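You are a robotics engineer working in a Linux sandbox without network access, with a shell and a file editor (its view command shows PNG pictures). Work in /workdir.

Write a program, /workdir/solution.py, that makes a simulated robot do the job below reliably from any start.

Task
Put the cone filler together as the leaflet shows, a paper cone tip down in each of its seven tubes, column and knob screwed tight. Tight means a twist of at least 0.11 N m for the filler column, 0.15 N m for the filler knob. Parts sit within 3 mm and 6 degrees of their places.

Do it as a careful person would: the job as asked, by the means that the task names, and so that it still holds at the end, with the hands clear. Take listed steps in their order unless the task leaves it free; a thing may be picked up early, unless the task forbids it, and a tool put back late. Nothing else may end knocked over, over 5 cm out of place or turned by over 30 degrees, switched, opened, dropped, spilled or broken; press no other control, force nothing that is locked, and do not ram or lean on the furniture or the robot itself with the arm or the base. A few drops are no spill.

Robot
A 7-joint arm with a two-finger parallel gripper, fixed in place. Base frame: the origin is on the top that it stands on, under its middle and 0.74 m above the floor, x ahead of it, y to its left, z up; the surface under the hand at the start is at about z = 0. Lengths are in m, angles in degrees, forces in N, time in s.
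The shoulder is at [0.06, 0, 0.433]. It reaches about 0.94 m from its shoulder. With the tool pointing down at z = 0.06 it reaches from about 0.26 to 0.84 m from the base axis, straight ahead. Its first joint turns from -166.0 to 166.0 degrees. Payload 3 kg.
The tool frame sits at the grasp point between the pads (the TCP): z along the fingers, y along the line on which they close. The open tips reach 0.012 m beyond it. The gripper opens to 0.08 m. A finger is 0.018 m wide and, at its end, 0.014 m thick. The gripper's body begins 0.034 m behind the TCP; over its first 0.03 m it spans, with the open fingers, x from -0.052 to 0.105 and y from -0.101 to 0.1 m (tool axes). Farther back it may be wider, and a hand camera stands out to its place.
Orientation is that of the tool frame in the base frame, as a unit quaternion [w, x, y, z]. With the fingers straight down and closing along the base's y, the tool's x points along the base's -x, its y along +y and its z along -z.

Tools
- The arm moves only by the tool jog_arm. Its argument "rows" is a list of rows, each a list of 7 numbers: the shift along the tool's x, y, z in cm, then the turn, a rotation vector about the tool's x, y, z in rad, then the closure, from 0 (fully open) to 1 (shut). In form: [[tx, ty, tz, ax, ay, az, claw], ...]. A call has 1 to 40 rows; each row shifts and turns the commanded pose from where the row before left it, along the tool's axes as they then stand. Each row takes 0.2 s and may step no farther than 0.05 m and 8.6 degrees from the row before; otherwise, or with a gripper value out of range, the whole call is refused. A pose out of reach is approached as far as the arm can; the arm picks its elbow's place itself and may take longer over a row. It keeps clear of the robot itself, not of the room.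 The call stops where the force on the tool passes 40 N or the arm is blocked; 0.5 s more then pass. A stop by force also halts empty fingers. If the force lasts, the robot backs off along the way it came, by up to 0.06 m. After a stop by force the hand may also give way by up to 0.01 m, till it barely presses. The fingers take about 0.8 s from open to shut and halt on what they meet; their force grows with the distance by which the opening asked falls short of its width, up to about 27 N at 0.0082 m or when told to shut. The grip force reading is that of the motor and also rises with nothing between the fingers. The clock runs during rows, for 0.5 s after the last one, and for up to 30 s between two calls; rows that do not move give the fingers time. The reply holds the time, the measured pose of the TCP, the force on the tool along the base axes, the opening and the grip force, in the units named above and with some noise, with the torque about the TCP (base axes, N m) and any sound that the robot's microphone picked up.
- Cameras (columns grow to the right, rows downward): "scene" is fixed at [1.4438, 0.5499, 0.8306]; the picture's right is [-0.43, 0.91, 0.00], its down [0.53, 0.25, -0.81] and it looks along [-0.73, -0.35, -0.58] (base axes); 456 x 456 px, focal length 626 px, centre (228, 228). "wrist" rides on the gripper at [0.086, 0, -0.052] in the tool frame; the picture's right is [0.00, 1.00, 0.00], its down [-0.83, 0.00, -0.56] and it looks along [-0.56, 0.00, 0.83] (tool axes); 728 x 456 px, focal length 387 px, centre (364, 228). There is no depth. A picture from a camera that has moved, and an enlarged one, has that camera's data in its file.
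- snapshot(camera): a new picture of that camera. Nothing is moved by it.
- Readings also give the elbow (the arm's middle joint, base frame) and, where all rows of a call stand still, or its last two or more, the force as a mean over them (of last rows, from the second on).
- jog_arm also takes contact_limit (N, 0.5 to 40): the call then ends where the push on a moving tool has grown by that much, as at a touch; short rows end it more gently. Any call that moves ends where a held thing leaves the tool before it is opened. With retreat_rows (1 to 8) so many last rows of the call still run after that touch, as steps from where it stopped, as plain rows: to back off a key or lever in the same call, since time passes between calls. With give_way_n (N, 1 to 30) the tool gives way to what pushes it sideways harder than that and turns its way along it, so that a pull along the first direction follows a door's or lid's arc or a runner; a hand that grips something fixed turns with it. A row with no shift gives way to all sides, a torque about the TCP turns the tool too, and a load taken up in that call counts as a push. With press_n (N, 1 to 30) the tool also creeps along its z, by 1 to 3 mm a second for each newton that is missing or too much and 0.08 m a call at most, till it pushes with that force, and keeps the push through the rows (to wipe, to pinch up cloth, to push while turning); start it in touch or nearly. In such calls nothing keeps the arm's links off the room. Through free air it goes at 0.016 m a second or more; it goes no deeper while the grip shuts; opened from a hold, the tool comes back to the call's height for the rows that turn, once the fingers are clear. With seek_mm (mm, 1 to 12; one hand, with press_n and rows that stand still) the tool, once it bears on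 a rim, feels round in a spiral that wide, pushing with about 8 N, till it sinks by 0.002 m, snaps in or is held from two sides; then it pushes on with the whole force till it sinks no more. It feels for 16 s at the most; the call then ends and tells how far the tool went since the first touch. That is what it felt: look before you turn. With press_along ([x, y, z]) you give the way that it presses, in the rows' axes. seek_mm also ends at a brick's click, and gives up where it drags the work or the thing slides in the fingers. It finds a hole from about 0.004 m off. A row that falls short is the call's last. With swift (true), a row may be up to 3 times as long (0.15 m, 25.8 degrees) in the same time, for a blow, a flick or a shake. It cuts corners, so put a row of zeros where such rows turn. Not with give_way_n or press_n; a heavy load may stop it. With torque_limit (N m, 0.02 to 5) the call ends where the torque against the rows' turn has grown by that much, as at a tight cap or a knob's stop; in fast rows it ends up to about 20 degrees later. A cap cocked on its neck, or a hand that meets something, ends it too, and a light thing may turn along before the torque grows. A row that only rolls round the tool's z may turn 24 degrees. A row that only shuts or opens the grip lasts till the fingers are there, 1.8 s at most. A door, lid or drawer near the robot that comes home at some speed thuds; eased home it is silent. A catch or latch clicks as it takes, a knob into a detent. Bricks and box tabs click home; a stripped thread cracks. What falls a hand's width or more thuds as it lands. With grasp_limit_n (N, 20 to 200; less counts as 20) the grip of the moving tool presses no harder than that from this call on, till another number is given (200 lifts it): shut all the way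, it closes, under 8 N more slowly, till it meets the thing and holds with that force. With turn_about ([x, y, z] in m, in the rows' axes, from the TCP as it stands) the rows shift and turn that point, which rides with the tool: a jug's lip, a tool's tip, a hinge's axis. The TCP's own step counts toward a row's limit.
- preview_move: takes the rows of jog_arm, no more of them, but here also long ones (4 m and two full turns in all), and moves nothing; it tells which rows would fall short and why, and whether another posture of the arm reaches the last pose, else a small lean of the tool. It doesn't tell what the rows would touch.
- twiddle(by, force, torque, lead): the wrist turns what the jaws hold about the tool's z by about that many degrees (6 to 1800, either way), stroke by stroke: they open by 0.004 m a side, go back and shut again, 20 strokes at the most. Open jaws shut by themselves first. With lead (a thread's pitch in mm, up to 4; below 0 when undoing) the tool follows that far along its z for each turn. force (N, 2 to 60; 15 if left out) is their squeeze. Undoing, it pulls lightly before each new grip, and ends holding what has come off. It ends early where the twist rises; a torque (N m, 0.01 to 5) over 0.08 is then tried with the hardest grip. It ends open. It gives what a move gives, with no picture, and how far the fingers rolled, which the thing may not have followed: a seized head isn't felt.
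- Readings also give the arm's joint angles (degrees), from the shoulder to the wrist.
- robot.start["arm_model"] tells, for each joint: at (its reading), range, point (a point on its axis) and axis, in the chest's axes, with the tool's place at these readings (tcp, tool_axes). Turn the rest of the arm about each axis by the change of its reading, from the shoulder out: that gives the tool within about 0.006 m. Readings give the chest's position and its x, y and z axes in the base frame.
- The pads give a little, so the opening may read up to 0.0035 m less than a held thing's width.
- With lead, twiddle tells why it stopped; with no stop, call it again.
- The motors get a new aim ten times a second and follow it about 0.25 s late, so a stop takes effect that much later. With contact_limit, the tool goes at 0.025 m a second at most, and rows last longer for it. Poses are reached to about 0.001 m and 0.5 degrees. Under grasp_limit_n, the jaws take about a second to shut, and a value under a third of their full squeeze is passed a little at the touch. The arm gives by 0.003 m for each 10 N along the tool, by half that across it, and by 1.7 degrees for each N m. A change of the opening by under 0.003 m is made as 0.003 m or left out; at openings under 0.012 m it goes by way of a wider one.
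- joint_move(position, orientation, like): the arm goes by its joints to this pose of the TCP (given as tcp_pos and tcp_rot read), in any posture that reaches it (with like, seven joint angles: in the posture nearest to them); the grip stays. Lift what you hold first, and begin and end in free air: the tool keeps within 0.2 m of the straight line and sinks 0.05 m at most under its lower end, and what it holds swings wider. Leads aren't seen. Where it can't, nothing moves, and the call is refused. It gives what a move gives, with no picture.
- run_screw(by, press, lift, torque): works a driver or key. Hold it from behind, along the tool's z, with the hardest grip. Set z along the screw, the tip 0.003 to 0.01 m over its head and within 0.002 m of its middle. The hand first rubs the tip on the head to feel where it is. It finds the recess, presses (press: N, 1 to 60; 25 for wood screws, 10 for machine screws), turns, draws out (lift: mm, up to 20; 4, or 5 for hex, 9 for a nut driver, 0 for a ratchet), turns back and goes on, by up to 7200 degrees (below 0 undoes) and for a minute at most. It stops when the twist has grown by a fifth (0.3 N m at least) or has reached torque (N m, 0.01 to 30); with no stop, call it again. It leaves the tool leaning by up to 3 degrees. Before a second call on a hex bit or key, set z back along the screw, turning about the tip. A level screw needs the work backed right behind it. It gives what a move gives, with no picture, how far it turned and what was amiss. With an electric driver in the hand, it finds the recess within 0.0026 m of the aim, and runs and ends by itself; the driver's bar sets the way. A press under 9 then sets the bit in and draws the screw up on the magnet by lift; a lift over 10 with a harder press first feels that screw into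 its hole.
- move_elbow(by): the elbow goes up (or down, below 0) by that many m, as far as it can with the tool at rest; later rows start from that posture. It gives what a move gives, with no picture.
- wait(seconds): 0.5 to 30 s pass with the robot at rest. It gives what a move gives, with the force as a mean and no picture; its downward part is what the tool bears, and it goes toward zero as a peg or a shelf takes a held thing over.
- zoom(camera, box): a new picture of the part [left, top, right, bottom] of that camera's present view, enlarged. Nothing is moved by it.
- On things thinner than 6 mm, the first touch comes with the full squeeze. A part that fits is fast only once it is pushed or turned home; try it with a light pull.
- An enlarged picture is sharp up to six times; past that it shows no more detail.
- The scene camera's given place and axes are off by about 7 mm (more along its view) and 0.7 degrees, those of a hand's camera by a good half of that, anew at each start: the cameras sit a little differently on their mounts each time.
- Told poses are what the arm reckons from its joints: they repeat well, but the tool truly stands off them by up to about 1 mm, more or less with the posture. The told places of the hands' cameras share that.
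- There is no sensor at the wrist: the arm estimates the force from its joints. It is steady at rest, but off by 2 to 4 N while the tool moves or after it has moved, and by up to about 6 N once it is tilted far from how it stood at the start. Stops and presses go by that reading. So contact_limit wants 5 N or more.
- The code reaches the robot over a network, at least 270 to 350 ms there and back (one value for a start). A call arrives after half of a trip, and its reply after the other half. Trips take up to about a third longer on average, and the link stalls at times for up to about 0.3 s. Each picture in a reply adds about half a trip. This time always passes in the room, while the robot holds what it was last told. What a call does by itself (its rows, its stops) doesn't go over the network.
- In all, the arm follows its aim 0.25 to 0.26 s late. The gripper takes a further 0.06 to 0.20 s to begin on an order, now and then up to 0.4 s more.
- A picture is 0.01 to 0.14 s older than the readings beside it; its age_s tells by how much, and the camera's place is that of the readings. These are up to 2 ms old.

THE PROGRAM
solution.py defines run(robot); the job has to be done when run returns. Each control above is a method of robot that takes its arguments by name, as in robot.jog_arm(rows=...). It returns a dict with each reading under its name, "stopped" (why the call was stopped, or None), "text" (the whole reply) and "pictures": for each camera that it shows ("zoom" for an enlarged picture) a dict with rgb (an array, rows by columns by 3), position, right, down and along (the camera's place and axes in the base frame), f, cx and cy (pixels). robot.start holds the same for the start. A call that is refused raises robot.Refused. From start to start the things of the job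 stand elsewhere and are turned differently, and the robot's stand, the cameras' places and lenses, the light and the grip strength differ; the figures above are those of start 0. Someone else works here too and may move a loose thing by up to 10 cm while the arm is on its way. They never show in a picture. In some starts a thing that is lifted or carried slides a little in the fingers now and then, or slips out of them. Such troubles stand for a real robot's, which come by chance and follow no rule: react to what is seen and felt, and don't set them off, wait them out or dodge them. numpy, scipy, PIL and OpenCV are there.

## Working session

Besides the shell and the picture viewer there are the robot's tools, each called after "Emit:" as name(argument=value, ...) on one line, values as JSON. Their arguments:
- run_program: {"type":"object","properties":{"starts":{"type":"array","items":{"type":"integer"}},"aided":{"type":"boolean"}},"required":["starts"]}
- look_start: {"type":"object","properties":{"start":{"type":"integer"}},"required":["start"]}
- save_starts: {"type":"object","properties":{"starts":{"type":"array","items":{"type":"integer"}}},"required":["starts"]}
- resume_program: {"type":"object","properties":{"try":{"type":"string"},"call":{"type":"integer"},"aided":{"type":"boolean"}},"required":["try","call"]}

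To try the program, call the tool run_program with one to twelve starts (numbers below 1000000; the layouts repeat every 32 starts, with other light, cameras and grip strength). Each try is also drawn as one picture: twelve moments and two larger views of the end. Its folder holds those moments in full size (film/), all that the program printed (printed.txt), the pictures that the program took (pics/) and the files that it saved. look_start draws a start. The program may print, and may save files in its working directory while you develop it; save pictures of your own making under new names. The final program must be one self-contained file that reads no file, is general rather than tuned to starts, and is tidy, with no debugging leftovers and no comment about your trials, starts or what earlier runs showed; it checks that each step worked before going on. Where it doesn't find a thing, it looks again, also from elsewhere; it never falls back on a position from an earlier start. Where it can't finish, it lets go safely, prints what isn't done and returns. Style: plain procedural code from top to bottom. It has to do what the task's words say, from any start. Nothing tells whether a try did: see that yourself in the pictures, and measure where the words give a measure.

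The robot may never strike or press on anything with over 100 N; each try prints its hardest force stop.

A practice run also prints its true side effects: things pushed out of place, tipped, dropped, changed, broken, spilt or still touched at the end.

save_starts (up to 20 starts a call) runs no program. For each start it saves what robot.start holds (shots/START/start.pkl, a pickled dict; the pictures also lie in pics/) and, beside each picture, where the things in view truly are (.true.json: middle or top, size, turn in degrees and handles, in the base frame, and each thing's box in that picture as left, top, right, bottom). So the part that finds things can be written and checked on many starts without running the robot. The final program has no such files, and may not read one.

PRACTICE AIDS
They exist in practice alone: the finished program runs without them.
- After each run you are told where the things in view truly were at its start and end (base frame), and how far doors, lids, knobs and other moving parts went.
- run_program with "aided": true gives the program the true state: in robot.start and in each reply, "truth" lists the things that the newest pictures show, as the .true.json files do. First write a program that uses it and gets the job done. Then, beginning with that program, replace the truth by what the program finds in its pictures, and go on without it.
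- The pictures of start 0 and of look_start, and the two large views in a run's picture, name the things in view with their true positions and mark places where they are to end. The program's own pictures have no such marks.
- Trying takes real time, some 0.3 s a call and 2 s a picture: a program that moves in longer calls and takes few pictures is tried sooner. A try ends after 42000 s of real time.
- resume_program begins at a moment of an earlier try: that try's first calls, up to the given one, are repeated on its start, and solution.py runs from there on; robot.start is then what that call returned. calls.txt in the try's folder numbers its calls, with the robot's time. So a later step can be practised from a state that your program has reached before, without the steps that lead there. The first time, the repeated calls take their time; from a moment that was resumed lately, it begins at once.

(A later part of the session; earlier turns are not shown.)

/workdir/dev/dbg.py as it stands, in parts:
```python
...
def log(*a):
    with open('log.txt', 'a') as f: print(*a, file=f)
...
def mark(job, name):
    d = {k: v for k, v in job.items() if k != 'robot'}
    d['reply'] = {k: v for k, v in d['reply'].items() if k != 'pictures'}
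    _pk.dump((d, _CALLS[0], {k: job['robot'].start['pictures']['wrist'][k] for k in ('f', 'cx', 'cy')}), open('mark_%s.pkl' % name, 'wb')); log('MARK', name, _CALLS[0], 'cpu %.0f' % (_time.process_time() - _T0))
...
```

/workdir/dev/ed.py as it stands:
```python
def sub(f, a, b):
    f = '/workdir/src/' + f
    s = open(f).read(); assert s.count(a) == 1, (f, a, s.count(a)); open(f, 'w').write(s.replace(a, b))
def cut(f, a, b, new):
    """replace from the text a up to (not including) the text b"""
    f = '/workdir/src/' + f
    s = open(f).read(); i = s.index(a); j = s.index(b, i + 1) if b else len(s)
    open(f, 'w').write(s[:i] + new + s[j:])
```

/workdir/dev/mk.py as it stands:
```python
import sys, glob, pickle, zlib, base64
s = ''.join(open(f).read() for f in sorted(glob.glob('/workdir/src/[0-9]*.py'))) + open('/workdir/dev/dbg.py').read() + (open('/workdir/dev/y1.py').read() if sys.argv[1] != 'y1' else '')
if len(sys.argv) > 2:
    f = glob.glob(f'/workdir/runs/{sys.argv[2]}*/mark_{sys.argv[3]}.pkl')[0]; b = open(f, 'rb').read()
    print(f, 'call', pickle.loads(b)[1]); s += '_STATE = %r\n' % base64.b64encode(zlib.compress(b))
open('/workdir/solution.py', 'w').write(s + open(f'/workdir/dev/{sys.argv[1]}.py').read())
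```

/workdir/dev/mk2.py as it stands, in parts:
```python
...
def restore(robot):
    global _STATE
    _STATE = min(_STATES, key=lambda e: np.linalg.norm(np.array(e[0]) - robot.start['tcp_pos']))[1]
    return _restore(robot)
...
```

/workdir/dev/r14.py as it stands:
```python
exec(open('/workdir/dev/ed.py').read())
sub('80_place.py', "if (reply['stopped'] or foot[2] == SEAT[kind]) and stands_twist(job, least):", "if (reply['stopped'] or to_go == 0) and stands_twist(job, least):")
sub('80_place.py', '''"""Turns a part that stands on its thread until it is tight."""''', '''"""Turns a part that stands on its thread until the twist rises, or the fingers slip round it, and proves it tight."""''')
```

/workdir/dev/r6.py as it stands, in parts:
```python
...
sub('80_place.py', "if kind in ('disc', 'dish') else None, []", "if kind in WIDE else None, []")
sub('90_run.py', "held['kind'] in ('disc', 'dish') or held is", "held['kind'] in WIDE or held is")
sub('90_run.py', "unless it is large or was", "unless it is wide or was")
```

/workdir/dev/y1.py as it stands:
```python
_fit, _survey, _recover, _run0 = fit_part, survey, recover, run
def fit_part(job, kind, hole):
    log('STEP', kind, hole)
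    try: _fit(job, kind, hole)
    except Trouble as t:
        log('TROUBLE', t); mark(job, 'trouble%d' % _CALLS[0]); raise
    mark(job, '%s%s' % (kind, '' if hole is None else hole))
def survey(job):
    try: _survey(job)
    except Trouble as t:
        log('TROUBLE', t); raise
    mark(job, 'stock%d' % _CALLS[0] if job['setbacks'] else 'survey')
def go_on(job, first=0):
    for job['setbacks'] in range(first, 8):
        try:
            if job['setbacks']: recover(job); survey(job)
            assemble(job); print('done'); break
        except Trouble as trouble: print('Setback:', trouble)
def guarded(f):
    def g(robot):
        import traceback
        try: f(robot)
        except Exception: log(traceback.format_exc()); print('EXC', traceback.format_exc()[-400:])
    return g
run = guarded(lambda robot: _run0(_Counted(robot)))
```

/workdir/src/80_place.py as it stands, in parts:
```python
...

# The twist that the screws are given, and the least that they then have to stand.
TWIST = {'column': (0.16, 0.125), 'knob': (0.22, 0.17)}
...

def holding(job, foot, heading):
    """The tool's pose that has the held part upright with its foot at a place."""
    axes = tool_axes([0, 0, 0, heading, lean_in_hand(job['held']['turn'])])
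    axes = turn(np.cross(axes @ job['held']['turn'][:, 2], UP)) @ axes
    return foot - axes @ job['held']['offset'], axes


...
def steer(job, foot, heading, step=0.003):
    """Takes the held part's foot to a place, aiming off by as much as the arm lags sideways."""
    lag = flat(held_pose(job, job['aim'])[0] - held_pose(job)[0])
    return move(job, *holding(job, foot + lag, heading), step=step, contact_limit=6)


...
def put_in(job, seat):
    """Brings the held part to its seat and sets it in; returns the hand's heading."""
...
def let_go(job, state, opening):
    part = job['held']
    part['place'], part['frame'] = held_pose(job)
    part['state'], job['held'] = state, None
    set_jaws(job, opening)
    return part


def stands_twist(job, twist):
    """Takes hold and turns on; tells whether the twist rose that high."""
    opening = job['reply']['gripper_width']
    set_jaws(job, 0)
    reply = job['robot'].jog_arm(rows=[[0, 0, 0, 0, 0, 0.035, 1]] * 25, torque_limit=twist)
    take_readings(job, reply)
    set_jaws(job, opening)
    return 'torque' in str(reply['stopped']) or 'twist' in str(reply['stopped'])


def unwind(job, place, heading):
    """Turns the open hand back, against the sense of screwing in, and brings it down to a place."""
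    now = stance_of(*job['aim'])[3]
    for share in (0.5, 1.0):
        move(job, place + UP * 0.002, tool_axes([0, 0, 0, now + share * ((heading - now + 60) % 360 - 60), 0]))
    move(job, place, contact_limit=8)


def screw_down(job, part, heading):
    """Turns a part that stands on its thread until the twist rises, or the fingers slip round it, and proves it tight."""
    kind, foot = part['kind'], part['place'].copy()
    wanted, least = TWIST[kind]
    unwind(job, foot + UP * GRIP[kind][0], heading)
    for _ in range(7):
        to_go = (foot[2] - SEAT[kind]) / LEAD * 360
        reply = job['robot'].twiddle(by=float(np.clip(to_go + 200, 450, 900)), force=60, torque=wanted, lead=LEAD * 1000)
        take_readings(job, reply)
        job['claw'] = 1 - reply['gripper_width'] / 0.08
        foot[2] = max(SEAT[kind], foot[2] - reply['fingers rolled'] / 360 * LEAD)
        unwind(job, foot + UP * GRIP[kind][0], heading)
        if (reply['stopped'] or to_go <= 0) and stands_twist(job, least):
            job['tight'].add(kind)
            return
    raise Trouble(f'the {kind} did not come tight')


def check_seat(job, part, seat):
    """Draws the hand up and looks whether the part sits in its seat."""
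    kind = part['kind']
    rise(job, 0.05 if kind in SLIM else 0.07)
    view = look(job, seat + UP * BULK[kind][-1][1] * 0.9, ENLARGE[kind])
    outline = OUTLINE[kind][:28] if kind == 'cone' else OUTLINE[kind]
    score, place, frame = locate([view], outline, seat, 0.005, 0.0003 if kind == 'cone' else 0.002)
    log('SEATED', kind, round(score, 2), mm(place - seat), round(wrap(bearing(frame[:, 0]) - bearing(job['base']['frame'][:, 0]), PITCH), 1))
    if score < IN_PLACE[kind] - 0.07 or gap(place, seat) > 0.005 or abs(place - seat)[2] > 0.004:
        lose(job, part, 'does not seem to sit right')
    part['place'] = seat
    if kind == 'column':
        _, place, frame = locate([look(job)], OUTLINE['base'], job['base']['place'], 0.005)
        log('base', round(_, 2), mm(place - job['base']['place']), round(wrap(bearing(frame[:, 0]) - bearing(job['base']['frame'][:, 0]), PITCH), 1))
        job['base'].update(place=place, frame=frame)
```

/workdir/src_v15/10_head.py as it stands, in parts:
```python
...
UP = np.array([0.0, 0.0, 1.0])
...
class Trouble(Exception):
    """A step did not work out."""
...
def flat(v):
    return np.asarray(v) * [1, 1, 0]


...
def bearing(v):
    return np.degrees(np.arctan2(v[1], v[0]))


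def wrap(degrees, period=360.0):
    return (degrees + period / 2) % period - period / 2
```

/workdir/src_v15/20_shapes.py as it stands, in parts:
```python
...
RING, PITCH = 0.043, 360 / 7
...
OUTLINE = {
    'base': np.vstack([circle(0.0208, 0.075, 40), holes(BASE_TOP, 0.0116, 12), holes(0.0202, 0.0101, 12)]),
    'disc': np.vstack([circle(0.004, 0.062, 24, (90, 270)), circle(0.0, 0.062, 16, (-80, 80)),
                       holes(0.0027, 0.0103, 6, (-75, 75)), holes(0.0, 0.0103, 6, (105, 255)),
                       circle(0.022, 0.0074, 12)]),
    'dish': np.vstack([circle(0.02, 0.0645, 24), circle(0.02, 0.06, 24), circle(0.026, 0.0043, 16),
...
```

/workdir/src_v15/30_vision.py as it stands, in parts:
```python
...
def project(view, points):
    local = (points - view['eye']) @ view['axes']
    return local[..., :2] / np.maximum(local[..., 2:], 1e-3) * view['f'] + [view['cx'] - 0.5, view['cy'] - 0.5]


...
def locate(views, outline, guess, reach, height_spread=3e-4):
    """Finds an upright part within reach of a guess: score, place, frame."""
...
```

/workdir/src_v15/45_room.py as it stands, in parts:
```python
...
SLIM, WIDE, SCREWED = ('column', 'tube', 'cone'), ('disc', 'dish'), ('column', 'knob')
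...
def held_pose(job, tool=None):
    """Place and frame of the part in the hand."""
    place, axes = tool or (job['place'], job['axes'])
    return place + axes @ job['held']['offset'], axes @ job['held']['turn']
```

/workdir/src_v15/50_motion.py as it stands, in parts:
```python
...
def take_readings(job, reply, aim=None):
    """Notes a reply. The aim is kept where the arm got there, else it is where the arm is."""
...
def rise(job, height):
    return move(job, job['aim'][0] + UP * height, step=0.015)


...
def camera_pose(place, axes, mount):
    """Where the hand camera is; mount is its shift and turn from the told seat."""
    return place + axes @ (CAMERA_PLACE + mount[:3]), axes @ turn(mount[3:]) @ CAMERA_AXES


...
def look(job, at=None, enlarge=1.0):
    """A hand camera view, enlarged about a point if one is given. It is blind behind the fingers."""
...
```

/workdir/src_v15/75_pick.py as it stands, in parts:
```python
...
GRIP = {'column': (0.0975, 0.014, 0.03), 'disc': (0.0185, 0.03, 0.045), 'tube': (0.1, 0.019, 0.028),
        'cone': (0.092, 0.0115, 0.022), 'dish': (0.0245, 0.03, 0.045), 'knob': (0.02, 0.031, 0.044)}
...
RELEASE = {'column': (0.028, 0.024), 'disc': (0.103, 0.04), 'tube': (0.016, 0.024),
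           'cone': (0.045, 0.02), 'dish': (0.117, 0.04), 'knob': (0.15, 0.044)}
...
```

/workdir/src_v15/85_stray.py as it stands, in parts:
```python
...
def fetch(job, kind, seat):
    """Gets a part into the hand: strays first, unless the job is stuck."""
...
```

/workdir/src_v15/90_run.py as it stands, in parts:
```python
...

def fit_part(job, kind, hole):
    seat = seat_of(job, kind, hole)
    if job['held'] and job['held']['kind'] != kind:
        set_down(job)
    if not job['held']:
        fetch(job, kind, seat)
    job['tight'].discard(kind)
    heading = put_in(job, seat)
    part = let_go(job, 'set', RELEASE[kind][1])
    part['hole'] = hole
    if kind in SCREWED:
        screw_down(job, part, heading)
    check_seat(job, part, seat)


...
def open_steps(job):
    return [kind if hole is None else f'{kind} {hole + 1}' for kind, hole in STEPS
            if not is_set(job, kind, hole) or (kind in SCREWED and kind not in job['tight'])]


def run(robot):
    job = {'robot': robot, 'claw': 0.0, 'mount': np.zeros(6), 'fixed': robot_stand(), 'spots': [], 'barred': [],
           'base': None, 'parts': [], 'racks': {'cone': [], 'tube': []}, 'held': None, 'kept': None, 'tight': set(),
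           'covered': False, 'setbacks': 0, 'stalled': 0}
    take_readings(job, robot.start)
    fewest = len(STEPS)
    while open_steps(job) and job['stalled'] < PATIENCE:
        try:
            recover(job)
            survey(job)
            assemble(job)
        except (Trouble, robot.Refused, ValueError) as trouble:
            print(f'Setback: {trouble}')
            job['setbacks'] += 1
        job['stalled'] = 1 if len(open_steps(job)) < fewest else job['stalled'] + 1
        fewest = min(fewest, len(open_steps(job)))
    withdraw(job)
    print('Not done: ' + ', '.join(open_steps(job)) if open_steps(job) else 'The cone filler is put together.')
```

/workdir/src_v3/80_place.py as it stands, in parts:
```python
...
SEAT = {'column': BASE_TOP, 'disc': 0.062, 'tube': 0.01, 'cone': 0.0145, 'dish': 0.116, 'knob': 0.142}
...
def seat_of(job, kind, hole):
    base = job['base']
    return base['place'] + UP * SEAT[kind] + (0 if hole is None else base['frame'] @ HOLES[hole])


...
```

```bash
cd /workdir && grep -h "TEXT twid" runs/*/log.txt | grep -o "stopped:.*" | sort | uniq -c | sort -rn | head; grep -n "'tight'\|TWIST\|stands_twist" src/*.py
python3 - <<'E'
import sys; sys.path.insert(0,'dev')
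from ed import *
cut('80_place.py', "# The twist that the screws are given", "\n\ndef holding", '''# The twist that ends the screwing down, and the angle that is turned in long strokes before it.
TWIST = {'column': 0.09, 'knob': 0.172}
QUICK_TURN = {'column': 1700, 'knob': 2010}
# The threads' pitch, and the twist that each further degree adds to a seated column.
LEAD, FIRMNESS = 0.00125, 0.014
''')
cut('80_place.py', "def stands_twist", "def unwind", "")
cut('80_place.py', "def screw_down", "def check_seat", '''def twist_rises(job, part, heading, angle, twist):
    """Turns a part that stands on its thread by an angle; tells whether it met a twist on the way."""
    kind = part['kind']
    unwind(job, part['place'] + UP * GRIP[kind][0], heading)
    reply = job['robot'].twiddle(by=float(angle), force=60, torque=twist, lead=LEAD * 1000)
    take_readings(job, reply)
    job['claw'] = 1 - reply['gripper_width'] / 0.08
    job['turned'][kind] += reply['fingers rolled']
    part['place'] = flat(part['place']) + UP * max(SEAT[kind], part['place'][2] - reply['fingers rolled'] / 360 * LEAD)
    log('TW', kind, round(angle), twist, reply['fingers rolled'], job['turned'][kind], bool(reply['stopped']))
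    return 'torque asked' in str(reply['stopped'])


def screw_down(job, part, heading):
    """Screws the column as tight as the fingers can, or the knob no tighter than it has to be.

    What the knob's twist has over the column's turns the column on, and the dish with it. Long strokes overshoot,
    so the knob's last ones are short.
    """
    kind = part['kind']
    for _ in range(50):
        to_go = QUICK_TURN[kind] - job['turned'][kind]
        if twist_rises(job, part, heading, np.clip(max(to_go, -to_go / 12), 10, 900), TWIST[kind]):
            break
    else:
        raise Trouble(f'the {kind} did not come tight')
    harder = (0.21, 0.17, 0.145, 0.115) if kind == 'column' else ()
    job['tight'][kind] = next((twist for twist in harder if twist_rises(job, part, heading, 40, twist)), TWIST[kind])
    unwind(job, part['place'] + UP * GRIP[kind][0], heading)


def is_askew(job):
    """Whether the dish under the hand has been turned out of line with the base."""
    score, _, frame = locate([look(job)], OUTLINE['dish'], seat_of(job, 'dish', None), 0.005)
    angle = wrap(bearing(frame[:, 0]) - bearing(job['base']['frame'][:, 0]), PITCH)
    log('ASKEW', round(score, 2), round(angle, 1))
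    return score > 0.3 and abs(angle) > 6


''')
sub('80_place.py', """        job['base'].update(place=place, frame=frame)
""", """        job['base'].update(place=place, frame=frame)
    if kind == 'knob':
        job['askew'] = is_askew(job)
""")
sub('90_run.py', """    job['tight'].discard(kind)
    heading = put_in(job, seat)
""", """    job['tight'].pop(kind, None)
    job['turned'][kind] = 0
    heading = put_in(job, seat)
    if kind == 'dish':
        steer(job, held_pose(job)[0], heading + np.clip((TWIST['knob'] - job['tight']['column']) / FIRMNESS, 0, 4.5))
""")
sub('90_run.py', """def fit_part(job, kind, hole):
""", """def fit_part(job, kind, hole):
    \"\"\"Fetches a part and puts it in. The dish is turned back by as much as the knob will take it along.\"\"\"
""")
sub('90_run.py', """'held': None, 'kept': None, 'tight': set(),
           'covered': False, 'setbacks': 0, 'stalled': 0}""", """'held': None, 'kept': None, 'tight': {},
           'turned': dict.fromkeys(SCREWED, 0), 'covered': False, 'askew': False, 'setbacks': 0, 'stalled': 0}""")
sub('90_run.py', """    print('Not done: ' + ', '.join(open_steps(job)) if open_steps(job) else 'The cone filler is put together.')""",
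"""    undone = open_steps(job) + ['the dish in line with the tubes'] * job['askew']
    print('Not done: ' + ', '.join(undone) if undone else 'The cone filler is put together.')""")
E
sed -i "s/return score > 0.3 and abs(angle) > 6/return bool(score > 0.3 and abs(angle) > 6)/" src/80_place.py
grep -n "SCREWED =" src/*.py; python3 dev/final.py; python3 dev/mk.py y1
```

```text
    206 stopped: the twist at the wrist rose to the torque asked for
src/80_place.py:6:TWIST = {'column': (0.16, 0.125), 'knob': (0.22, 0.17)}
src/80_place.py:163:def stands_twist(job, twist):
src/80_place.py:184:    wanted, least = TWIST[kind]
src/80_place.py:193:        if (reply['stopped'] or to_go <= 0) and stands_twist(job, least):
src/80_place.py:194:            job['tight'].add(kind)
src/90_run.py:15:    job['tight'].discard(kind)
src/90_run.py:48:        elif kind in SCREWED and kind not in job['tight']:
src/90_run.py:77:            if not is_set(job, kind, hole) or (kind in SCREWED and kind not in job['tight'])]
src/90_run.py:82:           'base': None, 'parts': [], 'racks': {'cone': [], 'tube': []}, 'held': None, 'kept': None, 'tight': set(),
src/45_room.py:12:SLIM, WIDE, SCREWED = ('column', 'tube', 'cone'), ('disc', 'dish'), ('column', 'knob')
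undefined set()
lines 1832 long []
```

Emit:
run_program(starts=[231,228,222])

```text
start 231: the program ran to its end; ended at 1195 s after 539 calls; force stops 0; side effects: none; picture: runs/086_start231/film.png
truly, at the start (base frame, m): filler base middle [0.541, 0.013, 0.017], turned -2.0 degrees; guide disc middle [0.717, 0.003, 0.011], turned -16.0 degrees; cone tube middle [0.836, 0.177, 0.059], turned 172.0 degrees; paper cone middle [0.42, 0.263, 0.061], turned -149.0 degrees; cone tube middle [0.795, 0.183, 0.059], turned 172.0 degrees; paper cone middle [0.384, 0.241, 0.061], turned -149.0 degrees; cone tube middle [0.753, 0.189, 0.059], turned 172.0 degrees; paper cone middle [0.348, 0.22, 0.061], turned -149.0 degrees; cone tube middle [0.712, 0.194, 0.059], turned 172.0 degrees; paper cone middle [0.312, 0.198, 0.061], turned -149.0 degrees; cone tube middle [0.809, 0.13, 0.059], turned 172.0 degrees; paper cone middle [0.428, 0.209, 0.061], turned -149.0 degrees; cone tube middle [0.767, 0.136, 0.059], turned 172.0 degrees; paper cone middle [0.392, 0.187, 0.061], turned -149.0 degrees; cone tube middle [0.725, 0.142, 0.059], turned 172.0 degrees; paper cone middle [0.356, 0.166, 0.061], turned -149.0 degrees
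truly, at the end (base frame, m): filler base middle [0.541, 0.013, 0.017], turned -2.0 degrees; guide disc middle [0.541, 0.013, 0.073], turned -1.0 degrees; cone tube middle [0.583, 0.003, 0.063], turned -105.0 degrees; paper cone middle [0.575, 0.04, 0.069], turned 137.0 degrees; cone tube middle [0.521, -0.025, 0.063], turned -51.0 degrees; paper cone middle [0.509, 0.041, 0.069], turned 169.0 degrees; cone tube middle [0.509, 0.041, 0.063], turned -151.0 degrees; paper cone middle [0.521, -0.025, 0.069], turned 100.0 degrees; cone tube middle [0.542, 0.056, 0.063], turned -54.0 degrees; paper cone middle [0.582, 0.003, 0.069], turned -152.0 degrees; cone tube middle [0.558, -0.026, 0.063], turned -117.0 degrees; paper cone middle [0.541, 0.057, 0.069], turned 163.0 degrees; cone tube middle [0.499, 0.005, 0.063], turned 39.0 degrees; paper cone middle [0.498, 0.005, 0.069], turned -130.0 degrees; cone tube middle [0.576, 0.039, 0.063], turned 81.0 degrees; paper cone middle [0.559, -0.026, 0.069], turned 178.0 degrees
The cone filler is put together.

start 228: the program ran to its end; ended at 1325 s after 574 calls; force stops 0; side effects: none; picture: runs/086_start228/film.png
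truly, at the start (base frame, m): filler base middle [0.275, 0.399, 0.017], turned 137.0 degrees; guide disc middle [0.487, 0.457, 0.011], turned 31.0 degrees; cone tube middle [0.434, 0.642, 0.059], turned -145.0 degrees; paper cone middle [0.089, 0.34, 0.061], turned -155.0 degrees; cone tube middle [0.4, 0.618, 0.059], turned -145.0 degrees; paper cone middle [0.051, 0.322, 0.061], turned -155.0 degrees; cone tube middle [0.365, 0.594, 0.059], turned -145.0 degrees; paper cone middle [0.013, 0.304, 0.061], turned -155.0 degrees; cone tube middle [0.331, 0.57, 0.059], turned -145.0 degrees; paper cone middle [-0.025, 0.286, 0.061], turned -155.0 degrees; cone tube middle [0.445, 0.589, 0.059], turned -145.0 degrees; paper cone middle [0.092, 0.286, 0.061], turned -155.0 degrees; cone tube middle [0.411, 0.565, 0.059], turned -145.0 degrees; paper cone middle [0.054, 0.268, 0.061], turned -155.0 degrees; cone tube middle [0.376, 0.541, 0.059], turned -145.0 degrees; paper cone middle [0.016, 0.25, 0.061], turned -155.0 degrees
truly, at the end (base frame, m): filler base middle [0.275, 0.399, 0.017], turned 137.0 degrees; guide disc middle [0.275, 0.399, 0.073], turned 32.0 degrees; cone tube middle [0.312, 0.377, 0.063], turned 21.0 degrees; paper cone middle [0.316, 0.413, 0.069], turned -143.0 degrees; cone tube middle [0.281, 0.357, 0.063], turned 138.0 degrees; paper cone middle [0.291, 0.439, 0.069], turned -140.0 degrees; paper cone middle [0.253, 0.437, 0.069], turned -158.0 degrees; cone tube middle [0.289, 0.44, 0.063], turned -76.0 degrees; paper cone middle [0.234, 0.406, 0.069], turned -138.0 degrees; paper cone middle [0.245, 0.37, 0.069], turned 17.0 degrees; cone tube middle [0.252, 0.436, 0.063], turned 110.0 degrees; paper cone middle [0.279, 0.356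, 0.069], turned 122.0 degrees; cone tube middle [0.315, 0.414, 0.063], turned -98.0 degrees; paper cone middle [0.312, 0.376, 0.069], turned 135.0 degrees; filling dish middle [0.275, 0.399, 0.129], turned -22.0 degrees; filler knob middle [0.275, 0.399, 0.155], turned -17.0 degrees
Setback: the tube slipped out of the fingers
The cone filler is put together.

start 222: the program ran to its end; ended at 1221 s after 527 calls; force stops 0; side effects: none; picture: runs/086_start222/film.png
truly, at the start (base frame, m): filler base middle [0.483, -0.077, 0.017], turned -111.0 degrees; guide disc middle [0.684, -0.143, 0.011], turned -33.0 degrees; cone tube middle [0.816, 0.065, 0.059], turned 175.0 degrees; paper cone middle [0.364, 0.136, 0.061], turned -174.0 degrees; cone tube middle [0.774, 0.069, 0.059], turned 175.0 degrees; paper cone middle [0.322, 0.131, 0.061], turned -174.0 degrees; cone tube middle [0.732, 0.072, 0.059], turned 175.0 degrees; paper cone middle [0.281, 0.127, 0.061], turned -174.0 degrees; cone tube middle [0.691, 0.076, 0.059], turned 175.0 degrees; paper cone middle [0.239, 0.123, 0.061], turned -174.0 degrees; cone tube middle [0.791, 0.017, 0.059], turned 175.0 degrees; paper cone middle [0.349, 0.084, 0.061], turned -174.0 degrees; cone tube middle [0.749, 0.021, 0.059], turned 175.0 degrees; paper cone middle [0.307, 0.08, 0.061], turned -174.0 degrees; cone tube middle [0.707, 0.024, 0.059], turned 175.0 degrees; paper cone middle [0.265, 0.075, 0.061], turned -174.0 degrees
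truly, at the end (base frame, m): filler base middle [0.483, -0.077, 0.017], turned -111.0 degrees; guide disc middle [0.483, -0.077, 0.073], turned -12.0 degrees; cone tube middle [0.523, -0.094, 0.063], turned 38.0 degrees; paper cone middle [0.52, -0.059, 0.069], turned 153.0 degrees; cone tube middle [0.458, -0.112, 0.063], turned 116.0 degrees; paper cone middle [0.455, -0.045, 0.069], turned 158.0 degrees; paper cone middle [0.457, -0.111, 0.069], turned 102.0 degrees; cone tube middle [0.521, -0.057, 0.063], turned -139.0 degrees; paper cone middle [0.522, -0.096, 0.069], turned 126.0 degrees; cone tube middle [0.494, -0.119, 0.063], turned -130.0 degrees; paper cone middle [0.492, -0.036, 0.069], turned -131.0 degrees; cone tube middle [0.44, -0.079, 0.063], turned 28.0 degrees; paper cone middle [0.44, -0.078, 0.069], turned 58.0 degrees; cone tube middle [0.491, -0.035, 0.063], turned -85.0 degrees; paper cone middle [0.492, -0.12, 0.069], turned 163.0 degrees; filling dish middle [0.483, -0.077, 0.129], turned 88.0 degrees
Not done: the dish in line with the tubes
```

```bash
cd /workdir && for s in 231 228 222; do echo == $s; grep -h "^TW\|^ASKEW\|^SEATED dish\|^SEATED knob\|^SEATED disc\|^base" runs/086_start$s/log.txt | cut -c1-120; done
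```

```text
== 231
TW column 900 0.09 900.0 900.0 False
TW column 800 0.09 449.0 1349.0 True
TW column 40 0.21 11.0 1360.0 True
base 0.88 [-0.2, -0.1, 0.3] -0.0
SEATED disc 0.92 [-0.3, 0.6, 0.5] -0.0
SEATED dish 0.81 [0.2, -0.8, -0.5] 0.3
TW knob 900 0.172 900.0 900.0 False
TW knob 900 0.172 900.0 1800.0 False
TW knob 210 0.172 210.0 2010.0 False
TW knob 10 0.172 10.0 2020.0 False
TW knob 10 0.172 10.0 2030.0 False
TW knob 10 0.172 10.0 2040.0 False
TW knob 10 0.172 10.0 2050.0 False
TW knob 10 0.172 10.0 2060.0 False
TW knob 10 0.172 10.0 2070.0 False
TW knob 10 0.172 10.0 2080.0 False
TW knob 10 0.172 10.0 2090.0 False
TW knob 10 0.172 10.0 2100.0 False
TW knob 10 0.172 10.0 2110.0 False
TW knob 10 0.172 10.0 2120.0 False
TW knob 10 0.172 10.0 2130.0 False
TW knob 10 0.172 0.0 2130.0 True
SEATED knob 0.85 [0.2, -0.5, 1.0] 14.8
ASKEW 0.61 0.5
== 228
TW column 900 0.09 900.0 900.0 False
TW column 800 0.09 465.0 1365.0 True
TW column 40 0.21 40.0 1405.0 False
TW column 40 0.17 40.0 1445.0 False
TW column 40 0.145 40.0 1485.0 False
TW column 40 0.115 1.0 1486.0 True
base 0.84 [-0.3, -0.3, 0.1] 0.0
SEATED disc 0.83 [0.5, 0.3, 0.5] 0.1
SEATED dish 0.74 [-0.5, 0.2, -1.3] 3.8
TW knob 900 0.172 900.0 900.0 False
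TW knob 900 0.172 900.0 1800.0 False
TW knob 210 0.172 210.0 2010.0 False
TW knob 10 0.172 10.0 2020.0 False
TW knob 10 0.172 10.0 2030.0 False
TW knob 10 0.172 10.0 2040.0 False
TW knob 10 0.172 10.0 2050.0 False
TW knob 10 0.172 10.0 2060.0 False
TW knob 10 0.172 10.0 2070.0 False
TW knob 10 0.172 0.0 2070.0 True
SEATED knob 0.75 [-0.4, 0.9, 0.5] -21.0
ASKEW 0.55 -4.0
== 222
TW column 900 0.09 900.0 900.0 False
TW column 800 0.09 450.0 1350.0 True
TW column 40 0.21 40.0 1390.0 False
TW column 40 0.17 40.0 1430.0 False
TW column 40 0.145 40.0 1470.0 False
TW column 40 0.115 22.0 1492.0 True
base 0.78 [0.1, -0.1, 0.3] -0.0
SEATED disc 0.83 [-0.6, -0.4, 0.5] 0.3
SEATED dish 0.72 [0.6, 0.5, -0.6] 3.9
TW knob 900 0.172 900.0 900.0 False
TW knob 900 0.172 900.0 1800.0 False
TW knob 210 0.172 210.0 2010.0 False
TW knob 10 0.172 10.0 2020.0 False
TW knob 10 0.172 10.0 2030.0 False
TW knob 10 0.172 10.0 2040.0 False
TW knob 10 0.172 10.0 2050.0 False
TW knob 10 0.172 10.0 2060.0 False
TW knob 10 0.172 10.0 2070.0 False
TW knob 10 0.172 0.0 2070.0 True
SEATED knob 0.84 [0.6, 1.4, -0.2] 21.6
ASKEW 0.56 -6.4
```

```bash
cd /workdir && cat > dev/x27.py <<'E'
def yaws(job, at):
    lens = job['robot'].start['pictures']['wrist']
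    eye, axes = camera_pose(job['place'], job['axes'], job['mount'])
    m = project({**lens, 'eye': eye, 'axes': axes}, at)
    m = np.clip(m, [60, 40], [668, 416])
    tr = job['robot'].zoom(camera='wrist', box=[m[0] - 60, m[1] - 40, m[0] + 60, m[1] + 40]).get('truth')
    return {t['name'].split()[1]: t.get('yaw') for t in (tr['things'] if isinstance(tr, dict) else tr or []) if 'cone' not in t['name']}
def screw_down(job, part, heading):
    at = seat_of(job, 'knob', None) + UP * 0.003
    for by in (900, 900, 220): twist_rises(job, part, heading, by, 0.05)
    log('TW yaw', yaws(job, at))
    for torque in (0.05, 0.08, 0.10, 0.12, 0.135, 0.15, 0.16, 0.17, 0.19):
        for _ in range(25):
            s = twist_rises(job, part, heading, 6, torque)
            log('TW yaw', yaws(job, at), job['reply']['moment'])
            if s: break
    job['tight']['knob'] = 0.17
    unwind(job, part['place'] + UP * GRIP['knob'][0], heading)
@guarded
def run(robot):
    job = restore(robot)
    take_readings(job, job['robot'].wait(seconds=0.5))
    go_on(job)
E
python3 dev/mk.py x27 086_start222 dish
```

```text
/workdir/runs/086_start222/mark_dish.pkl call 454
```

Emit:
resume_program(try="086_start222", call=454, aided=true)

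```text
start 222: the simulator could not run this start; take another
```

```bash
cd /workdir && ls runs | tail -4; python3 dev/mk.py x27 086_start228 dish; df -h /workdir | tail -1; du -sh runs; free -m | head -2
```

```text
086_start222
086_start228
086_start231
087_start222
/workdir/runs/086_start228/mark_dish.pkl call 499
/dev/vda        252G   28G   54G  35% /
27G	runs
               total        used        free      shared  buff/cache   available
Mem:            3984         409        3513          13         333        3575
```

Emit:
resume_program(try="086_start228", call=499, aided=true)

```text
start 228: the program ran to its end; ended at 2682 s after 820 calls; force stops 0; side effects: none; picture: runs/088_start228/film.png
truly, at the start (base frame, m): filler base middle [0.275, 0.399, 0.017], turned 137.0 degrees; guide disc middle [0.487, 0.457, 0.011], turned 31.0 degrees; cone tube middle [0.434, 0.642, 0.059], turned -145.0 degrees; paper cone middle [0.089, 0.34, 0.061], turned -155.0 degrees; cone tube middle [0.4, 0.618, 0.059], turned -145.0 degrees; paper cone middle [0.051, 0.322, 0.061], turned -155.0 degrees; cone tube middle [0.365, 0.594, 0.059], turned -145.0 degrees; paper cone middle [0.013, 0.304, 0.061], turned -155.0 degrees; cone tube middle [0.331, 0.57, 0.059], turned -145.0 degrees; paper cone middle [-0.025, 0.286, 0.061], turned -155.0 degrees; cone tube middle [0.445, 0.589, 0.059], turned -145.0 degrees; paper cone middle [0.092, 0.286, 0.061], turned -155.0 degrees; cone tube middle [0.411, 0.565, 0.059], turned -145.0 degrees; paper cone middle [0.054, 0.268, 0.061], turned -155.0 degrees; cone tube middle [0.376, 0.541, 0.059], turned -145.0 degrees; paper cone middle [0.016, 0.25, 0.061], turned -155.0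 degrees
truly, at the end (base frame, m): filler base middle [0.275, 0.399, 0.017], turned 137.0 degrees; guide disc middle [0.275, 0.4, 0.073], turned 33.0 degrees; cone tube middle [0.312, 0.377, 0.063], turned 21.0 degrees; paper cone middle [0.317, 0.413, 0.069], turned -142.0 degrees; cone tube middle [0.281, 0.357, 0.063], turned 138.0 degrees; paper cone middle [0.291, 0.439, 0.069], turned -143.0 degrees; paper cone middle [0.253, 0.437, 0.069], turned -157.0 degrees; cone tube middle [0.289, 0.44, 0.063], turned -76.0 degrees; paper cone middle [0.233, 0.405, 0.069], turned -140.0 degrees; cone tube middle [0.245, 0.369, 0.063], turned 149.0 degrees; paper cone middle [0.246, 0.37, 0.069], turned 14.0 degrees; cone tube middle [0.252, 0.436, 0.063], turned 110.0 degrees; paper cone middle [0.279, 0.356, 0.069], turned 118.0 degrees; cone tube middle [0.315, 0.414, 0.063], turned -98.0 degrees; paper cone middle [0.312, 0.376, 0.069], turned 136.0 degrees; filling dish middle [0.275, 0.399, 0.129], turned -22.0 degrees
done
```

```bash
cd /workdir && grep -h "^TW\|^ASKEW\|^SEATED" runs/088_start228/log.txt | paste - - | cut -c1-150 | awk 'NR<=22 || NR%6==0 || /True/' | head -70
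```

```text
TW knob 900 0.05 470.0 470.0 False	TW knob 900 0.05 471.0 941.0 False
TW knob 220 0.05 220.0 1161.0 False	TW yaw {'base': 137.0, 'disc': 35.0}
TW knob 6 0.05 6.0 1167.0 False	TW yaw {'base': 137.0, 'disc': 35.0} [-0.28, 0.2, 0.03]
TW knob 6 0.05 6.0 1173.0 False	TW yaw {'base': 137.0, 'disc': 35.0} [-0.15, 0.09, 0.17]
TW knob 6 0.05 6.0 1179.0 False	TW yaw {'base': 137.0, 'disc': 35.0} [-0.15, 0.07, 0.12]
TW knob 6 0.05 6.0 1185.0 False	TW yaw {'base': 137.0, 'disc': 35.0} [-0.29, 0.31, 0.12]
TW knob 6 0.05 6.0 1191.0 False	TW yaw {'base': 137.0, 'disc': 35.0} [-0.13, 0.26, 0.16]
TW knob 6 0.05 6.0 1197.0 False	TW yaw {'base': 137.0, 'disc': 35.0} [-0.2, 0.28, 0.12]
TW knob 6 0.05 6.0 1203.0 False	TW yaw {'base': 137.0, 'disc': 35.0} [0.03, 0.29, 0.12]
TW knob 6 0.05 6.0 1209.0 False	TW yaw {'base': 137.0, 'disc': 35.0} [-0.15, -0.04, 0.1]
TW knob 6 0.05 6.0 1215.0 False	TW yaw {'base': 137.0, 'disc': 35.0} [-0.25, 0.09, 0.07]
TW knob 6 0.05 6.0 1221.0 False	TW yaw {'base': 137.0, 'disc': 35.0} [-0.2, 0.16, 0.05]
TW knob 6 0.05 6.0 1227.0 False	TW yaw {'base': 137.0, 'disc': 35.0} [-0.17, 0.27, 0.1]
TW knob 6 0.05 6.0 1233.0 False	TW yaw {'base': 137.0, 'disc': 35.0} [-0.26, 0.39, 0.05]
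TW knob 6 0.05 6.0 1239.0 False	TW yaw {'base': 137.0, 'disc': 35.0} [-0.17, 0.24, -0.01]
TW knob 6 0.05 6.0 1245.0 False	TW yaw {'base': 137.0, 'disc': 35.0} [-0.02, 0.21, 0.05]
TW knob 6 0.05 6.0 1251.0 False	TW yaw {'base': 137.0, 'disc': 35.0} [-0.06, 0.05, 0.04]
TW knob 6 0.05 6.0 1257.0 False	TW yaw {'base': 137.0, 'disc': 35.0} [-0.04, -0.04, 0.07]
TW knob 6 0.05 6.0 1263.0 False	TW yaw {'base': 137.0, 'disc': 35.0} [-0.2, 0.23, 0.03]
TW knob 6 0.05 6.0 1269.0 False	TW yaw {'base': 137.0, 'disc': 35.0} [-0.09, 0.01, 0.07]
TW knob 6 0.05 6.0 1275.0 False	TW yaw {'base': 137.0, 'disc': 35.0} [-0.2, 0.06, 0.05]
TW knob 6 0.05 6.0 1281.0 False	TW yaw {'base': 137.0, 'disc': 35.0} [-0.09, 0.04, 0.01]
TW knob 6 0.05 6.0 1293.0 False	TW yaw {'base': 137.0, 'disc': 35.0} [-0.09, 0.24, 0.04]
TW knob 6 0.08 6.0 1329.0 False	TW yaw {'base': 137.0, 'disc': 35.0} [-0.18, -0.04, 0.09]
TW knob 6 0.08 6.0 1365.0 False	TW yaw {'base': 137.0, 'disc': 35.0} [-0.16, 0.06, 0.07]
TW knob 6 0.08 6.0 1401.0 False	TW yaw {'base': 137.0, 'disc': 35.0} [-0.08, 0.12, 0.04]
TW knob 6 0.08 6.0 1437.0 False	TW yaw {'base': 137.0, 'disc': 35.0} [-0.13, 0.13, 0.01]
TW knob 6 0.1 6.0 1473.0 False	TW yaw {'base': 137.0, 'disc': 35.0} [-0.19, 0.17, 0.13]
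TW knob 6 0.1 6.0 1509.0 False	TW yaw {'base': 137.0, 'disc': 35.0} [-0.07, 0.01, 0.11]
TW knob 6 0.1 6.0 1545.0 False	TW yaw {'base': 137.0, 'disc': 35.0} [-0.15, 0.12, 0.17]
TW knob 6 0.1 6.0 1581.0 False	TW yaw {'base': 137.0, 'disc': 35.0} [-0.22, 0.17, 0.11]
TW knob 6 0.12 6.0 1617.0 False	TW yaw {'base': 137.0, 'disc': 35.0} [-0.19, 0.22, 0.13]
TW knob 6 0.12 6.0 1653.0 False	TW yaw {'base': 137.0, 'disc': 35.0} [-0.1, 0.23, 0.11]
TW knob 6 0.12 6.0 1689.0 False	TW yaw {'base': 137.0, 'disc': 35.0} [0.1, -0.03, 0.29]
TW knob 6 0.12 6.0 1725.0 False	TW yaw {'base': 137.0, 'disc': 35.0} [-0.18, 0.11, 0.1]
TW knob 6 0.12 6.0 1761.0 False	TW yaw {'base': 137.0, 'disc': 35.0} [-0.03, 0.09, 0.08]
TW knob 6 0.135 6.0 1797.0 False	TW yaw {'base': 137.0, 'disc': 34.0} [-0.03, 0.0, 0.15]
TW knob 6 0.135 6.0 1833.0 False	TW yaw {'base': 137.0, 'disc': 34.0} [0.02, 0.05, 0.15]
TW knob 6 0.135 6.0 1869.0 False	TW yaw {'base': 137.0, 'disc': 34.0} [0.17, -0.09, 0.08]
TW knob 6 0.135 6.0 1905.0 False	TW yaw {'base': 137.0, 'disc': 34.0} [-0.18, -0.21, 0.13]
TW knob 6 0.15 6.0 1941.0 False	TW yaw {'base': 137.0, 'disc': 34.0} [0.24, -0.05, 0.14]
TW knob 6 0.15 6.0 1977.0 False	TW yaw {'base': 137.0, 'disc': 34.0} [0.18, -0.14, 0.06]
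TW knob 6 0.15 6.0 2013.0 False	TW yaw {'base': 137.0, 'disc': 34.0} [0.19, -0.03, 0.25]
TW knob 6 0.15 6.0 2049.0 False	TW yaw {'base': 137.0, 'disc': 34.0} [0.1, 0.01, 0.14]
TW knob 6 0.16 0.0 2073.0 True	TW yaw {'base': 137.0, 'disc': 32.0} [0.04, 0.07, 0.17]
TW knob 6 0.17 0.0 2073.0 True	TW yaw {'base': 137.0, 'disc': 31.0} [-0.12, -0.07, 0.11]
TW knob 6 0.19 0.0 2073.0 True	TW yaw {'base': 137.0, 'disc': 33.0} [0.14, -0.04, 0.12]
```

```bash
cd /workdir && cat > dev/x28.py <<'E'
FIRMNESS = 0.007
_clip = np.clip
def fit_part(job, kind, hole):
    seat = seat_of(job, kind, hole)
    fetch(job, kind, seat)
    job['turned'][kind] = 0
    heading = put_in(job, seat)
    if kind == 'dish':
        steer(job, held_pose(job)[0], heading + 8)
    part = let_go(job, 'set', RELEASE[kind][1])
    part['hole'] = hole
    if kind in SCREWED:
        screw_down(job, part, heading)
    check_seat(job, part, seat)
    mark(job, kind)
def peek(job, part, heading):
    unwind(job, part['place'] + UP * GRIP['knob'][0], heading)
    rise(job, 0.07); is_askew(job); rise(job, -0.06)
def screw_down(job, part, heading):
    for by in (900, 900, 230): twist_rises(job, part, heading, by, 0.172)
    peek(job, part, heading)
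    for torque in (0.09, 0.11, 0.13, 0.15, 0.16, 0.17, 0.19, 0.21):
        for _ in range(20):
            s = twist_rises(job, part, heading, 6, torque)
            if s or job['turned']['knob'] < 2085: peek(job, part, heading)
            if s: break
    job['tight']['knob'] = 0.17
    unwind(job, part['place'] + UP * GRIP['knob'][0], heading)
@guarded
def run(robot):
    job = restore(robot)
    take_readings(job, job['robot'].wait(seconds=0.5))
    go_on(job)
E
python3 dev/mk.py x28 086_start228 cone6
```

```text
/workdir/runs/086_start228/mark_cone6.pkl call 467
```

Emit:
resume_program(try="086_start228", call=467)

```text
start 228: the program ran to its end; ended at 1649 s after 271 calls; force stops 0; side effects: none; picture: runs/089_start228/film.png
truly, at the start (base frame, m): filler base middle [0.275, 0.399, 0.017], turned 137.0 degrees; guide disc middle [0.487, 0.457, 0.011], turned 31.0 degrees; cone tube middle [0.434, 0.642, 0.059], turned -145.0 degrees; paper cone middle [0.089, 0.34, 0.061], turned -155.0 degrees; cone tube middle [0.4, 0.618, 0.059], turned -145.0 degrees; paper cone middle [0.051, 0.322, 0.061], turned -155.0 degrees; cone tube middle [0.365, 0.594, 0.059], turned -145.0 degrees; paper cone middle [0.013, 0.304, 0.061], turned -155.0 degrees; cone tube middle [0.331, 0.57, 0.059], turned -145.0 degrees; paper cone middle [-0.025, 0.286, 0.061], turned -155.0 degrees; cone tube middle [0.445, 0.589, 0.059], turned -145.0 degrees; paper cone middle [0.092, 0.286, 0.061], turned -155.0 degrees; cone tube middle [0.411, 0.565, 0.059], turned -145.0 degrees; paper cone middle [0.054, 0.268, 0.061], turned -155.0 degrees; cone tube middle [0.376, 0.541, 0.059], turned -145.0 degrees; paper cone middle [0.016, 0.25,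 0.061], turned -155.0 degrees
truly, at the end (base frame, m): filler base middle [0.275, 0.399, 0.017], turned 137.0 degrees; guide disc middle [0.275, 0.399, 0.073], turned 35.0 degrees; cone tube middle [0.313, 0.378, 0.063], turned 22.0 degrees; paper cone middle [0.315, 0.414, 0.069], turned -150.0 degrees; cone tube middle [0.282, 0.357, 0.063], turned 138.0 degrees; paper cone middle [0.289, 0.44, 0.069], turned -144.0 degrees; paper cone middle [0.252, 0.436, 0.069], turned -156.0 degrees; cone tube middle [0.288, 0.44, 0.063], turned -76.0 degrees; paper cone middle [0.233, 0.404, 0.069], turned -136.0 degrees; cone tube middle [0.246, 0.368, 0.063], turned 149.0 degrees; paper cone middle [0.246, 0.369, 0.069], turned 22.0 degrees; cone tube middle [0.251, 0.435, 0.063], turned 110.0 degrees; paper cone middle [0.281, 0.357, 0.069], turned 117.0 degrees; cone tube middle [0.315, 0.415, 0.063], turned -97.0 degrees; paper cone middle [0.312, 0.377, 0.069], turned 139.0 degrees; filling dish middle [0.276, 0.4, 0.129], turned -13.0 degrees
done
```

```bash
cd /workdir && grep -h "^TW\|^ASKEW\|^SEATED" runs/089_start228/log.txt | tr '\n' ';' | sed 's/;TW/\nTW/g' | cut -c1-150 | head -70
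```

```text
SEATED dish 0.76 [0.6, 0.5, -0.4] 7.7
TW knob 900 0.172 900.0 900.0 False
TW knob 900 0.172 900.0 1800.0 False
TW knob 230 0.172 230.0 2030.0 False;ASKEW 0.53 3.5
TW knob 6 0.09 6.0 2036.0 False;ASKEW 0.52 3.4
TW knob 6 0.09 6.0 2042.0 False;ASKEW 0.53 3.4
TW knob 6 0.09 6.0 2048.0 False;ASKEW 0.52 3.4
TW knob 6 0.09 0.0 2048.0 True;ASKEW 0.54 2.8
TW knob 6 0.11 6.0 2054.0 False;ASKEW 0.54 2.8
TW knob 6 0.11 6.0 2060.0 False;ASKEW 0.52 2.8
TW knob 6 0.11 6.0 2066.0 False;ASKEW 0.53 2.8
TW knob 6 0.11 6.0 2072.0 False;ASKEW 0.53 2.8
TW knob 6 0.11 6.0 2078.0 False;ASKEW 0.54 2.9
TW knob 6 0.11 6.0 2084.0 False;ASKEW 0.53 2.9
TW knob 6 0.11 6.0 2090.0 False
TW knob 6 0.11 6.0 2096.0 False
TW knob 6 0.11 0.0 2096.0 True;ASKEW 0.52 2.7
TW knob 6 0.13 0.0 2096.0 True;ASKEW 0.51 6.2
TW knob 6 0.15 0.0 2096.0 True;ASKEW 0.52 5.4
TW knob 6 0.16 0.0 2096.0 True;ASKEW 0.53 5.4
TW knob 6 0.17 0.0 2096.0 True;ASKEW 0.53 5.0
TW knob 6 0.19 6.0 2102.0 False
TW knob 6 0.19 0.0 2102.0 True;ASKEW 0.52 5.2
TW knob 6 0.21 6.0 2108.0 False
TW knob 6 0.21 6.0 2114.0 False
TW knob 6 0.21 0.0 2114.0 True;ASKEW 0.52 4.5;SEATED knob 0.74 [0.5, -0.0, 0.8] -21.0;ASKEW 0.53 4.4;
```

```bash
cd /workdir && cat > dev/x29.py <<'E'
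def seen(job, at):
    lens = job['robot'].start['pictures']['wrist']
    eye, axes = camera_pose(job['place'], job['axes'], job['mount'])
    m = project({**lens, 'eye': eye, 'axes': axes}, at)
    m = np.clip(m, [16, 10], [712, 446])
    tr = job['robot'].zoom(camera='wrist', box=[m[0] - 16, m[1] - 10, m[0] + 16, m[1] + 10]).get('truth')
    th = tr['things'] if isinstance(tr, dict) else tr or []
    return {t['name'].split()[1]: (t.get('yaw'), t.get('tilt'), t['centre'][2]) for t in th if 'cone' not in t['name']}, len(th)
def peek(job):
    log('TW yaw', seen(job, seat_of(job, 'knob', None) + UP * 0.02))
def screw_down(job, part, heading):
    peek(job)
    for by in (900, 900, 220):
        twist_rises(job, part, heading, by, 0.172); peek(job)
    for _ in range(20):
        s = twist_rises(job, part, heading, 10, 0.172); peek(job)
        if s: break
    for by, torque in ((10, 0.172), (10, 0.172), (30, 0.172), (30, 0.172), (30, 0.2), (30, 0.24), (30, 0.28)):
        twist_rises(job, part, heading, by, torque); peek(job)
    job['tight']['knob'] = 0.17
    unwind(job, part['place'] + UP * GRIP['knob'][0], heading)
@guarded
def run(robot):
    job = restore(robot)
    take_readings(job, job['robot'].wait(seconds=0.5))
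    go_on(job)
E
python3 dev/mk.py x29 086_start228 dish
```

```text
/workdir/runs/086_start228/mark_dish.pkl call 499
```

Emit:
resume_program(try="086_start228", call=499, aided=true)

```text
start 228: the program ran to its end; ended at 1439 s after 113 calls; force stops 0; side effects: none; picture: runs/090_start228/film.png
truly, at the start (base frame, m): filler base middle [0.275, 0.399, 0.017], turned 137.0 degrees; guide disc middle [0.487, 0.457, 0.011], turned 31.0 degrees; cone tube middle [0.434, 0.642, 0.059], turned -145.0 degrees; paper cone middle [0.089, 0.34, 0.061], turned -155.0 degrees; cone tube middle [0.4, 0.618, 0.059], turned -145.0 degrees; paper cone middle [0.051, 0.322, 0.061], turned -155.0 degrees; cone tube middle [0.365, 0.594, 0.059], turned -145.0 degrees; paper cone middle [0.013, 0.304, 0.061], turned -155.0 degrees; cone tube middle [0.331, 0.57, 0.059], turned -145.0 degrees; paper cone middle [-0.025, 0.286, 0.061], turned -155.0 degrees; cone tube middle [0.445, 0.589, 0.059], turned -145.0 degrees; paper cone middle [0.092, 0.286, 0.061], turned -155.0 degrees; cone tube middle [0.411, 0.565, 0.059], turned -145.0 degrees; paper cone middle [0.054, 0.268, 0.061], turned -155.0 degrees; cone tube middle [0.376, 0.541, 0.059], turned -145.0 degrees; paper cone middle [0.016, 0.25, 0.061], turned -155.0 degrees
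truly, at the end (base frame, m): filler base middle [0.275, 0.399, 0.017], turned 137.0 degrees; guide disc middle [0.275, 0.399, 0.073], turned 32.0 degrees; cone tube middle [0.312, 0.377, 0.063], turned 21.0 degrees; paper cone middle [0.315, 0.415, 0.069], turned -150.0 degrees; cone tube middle [0.28, 0.356, 0.063], turned 138.0 degrees; paper cone middle [0.288, 0.44, 0.069], turned -143.0 degrees; paper cone middle [0.251, 0.435, 0.069], turned -152.0 degrees; cone tube middle [0.289, 0.44, 0.063], turned -76.0 degrees; paper cone middle [0.233, 0.403, 0.069], turned -137.0 degrees; cone tube middle [0.245, 0.369, 0.063], turned 149.0 degrees; paper cone middle [0.246, 0.368, 0.069], turned 25.0 degrees; cone tube middle [0.252, 0.436, 0.063], turned 110.0 degrees; paper cone middle [0.281, 0.356, 0.069], turned 121.0 degrees; cone tube middle [0.316, 0.414, 0.063], turned -98.0 degrees; paper cone middle [0.313, 0.377, 0.069], turned 132.0 degrees; filling dish middle [0.275, 0.399, 0.129], turned -24.0 degrees
done
```

```bash
cd /workdir && grep -h "^TW\|^ASKEW\|^SEATED" runs/090_start228/log.txt | tr '\n' ';' | sed 's/;TW knob/\nTW knob/g' | cut -c1-210 | head -40
```

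```text
TW yaw ({'base': (137.0, 0, 0.017), 'disc': (35.0, 0, 0.073)}, 16)
TW knob 900 0.172 900.0 900.0 False;TW yaw ({'base': (137.0, 0, 0.017), 'disc': (35.0, 0, 0.073)}, 16)
TW knob 900 0.172 900.0 1800.0 False;TW yaw ({'base': (137.0, 0, 0.017), 'disc': (35.0, 0, 0.073)}, 16)
TW knob 220 0.172 220.0 2020.0 False;TW yaw ({'base': (137.0, 0, 0.017), 'disc': (35.0, 0, 0.073)}, 16)
TW knob 10 0.172 10.0 2030.0 False;TW yaw ({'base': (137.0, 0, 0.017), 'disc': (35.0, 0, 0.073)}, 16)
TW knob 10 0.172 10.0 2040.0 False;TW yaw ({'base': (137.0, 0, 0.017), 'disc': (35.0, 0, 0.073)}, 16)
TW knob 10 0.172 10.0 2050.0 False;TW yaw ({'base': (137.0, 0, 0.017), 'disc': (35.0, 0, 0.073)}, 16)
TW knob 10 0.172 10.0 2060.0 False;TW yaw ({'base': (137.0, 0, 0.017), 'disc': (35.0, 0, 0.073)}, 16)
TW knob 10 0.172 10.0 2070.0 False;TW yaw ({'base': (137.0, 0, 0.017), 'disc': (35.0, 0, 0.073)}, 16)
TW knob 10 0.172 0.0 2070.0 True;TW yaw ({'base': (137.0, 0, 0.017), 'disc': (32.0, 0, 0.073)}, 16)
TW knob 10 0.172 0.0 2070.0 True;TW yaw ({'base': (137.0, 0, 0.017), 'disc': (33.0, 0, 0.073)}, 16)
TW knob 10 0.172 0.0 2070.0 True;TW yaw ({'base': (137.0, 0, 0.017), 'disc': (33.0, 0, 0.073)}, 16)
TW knob 30 0.172 2.0 2072.0 True;TW yaw ({'base': (137.0, 0, 0.017), 'disc': (33.0, 0, 0.073)}, 16)
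TW knob 30 0.172 1.0 2073.0 True;TW yaw ({'base': (137.0, 0, 0.017), 'disc': (33.0, 0, 0.073)}, 16)
TW knob 30 0.2 1.0 2074.0 True;TW yaw ({'base': (137.0, 0, 0.017), 'disc': (32.0, 0, 0.073)}, 16)
TW knob 30 0.24 2.0 2076.0 True;TW yaw ({'base': (137.0, 0, 0.017), 'disc': (32.0, 0, 0.073)}, 16)
TW knob 30 0.28 1.0 2077.0 True;TW yaw ({'base': (137.0, 0, 0.017), 'disc': (32.0, 0, 0.073)}, 16);SEATED knob 0.78 [0.8, 0.1, 1.4] -21.0;ASKEW 0.55 -6.4;
```

```bash
cd /workdir && python3 dev/final.py && cp solution.py final_v16.py && rm -rf src_v16 && cp -r src src_v16
```

```text
undefined set()
lines 1832 long []
```

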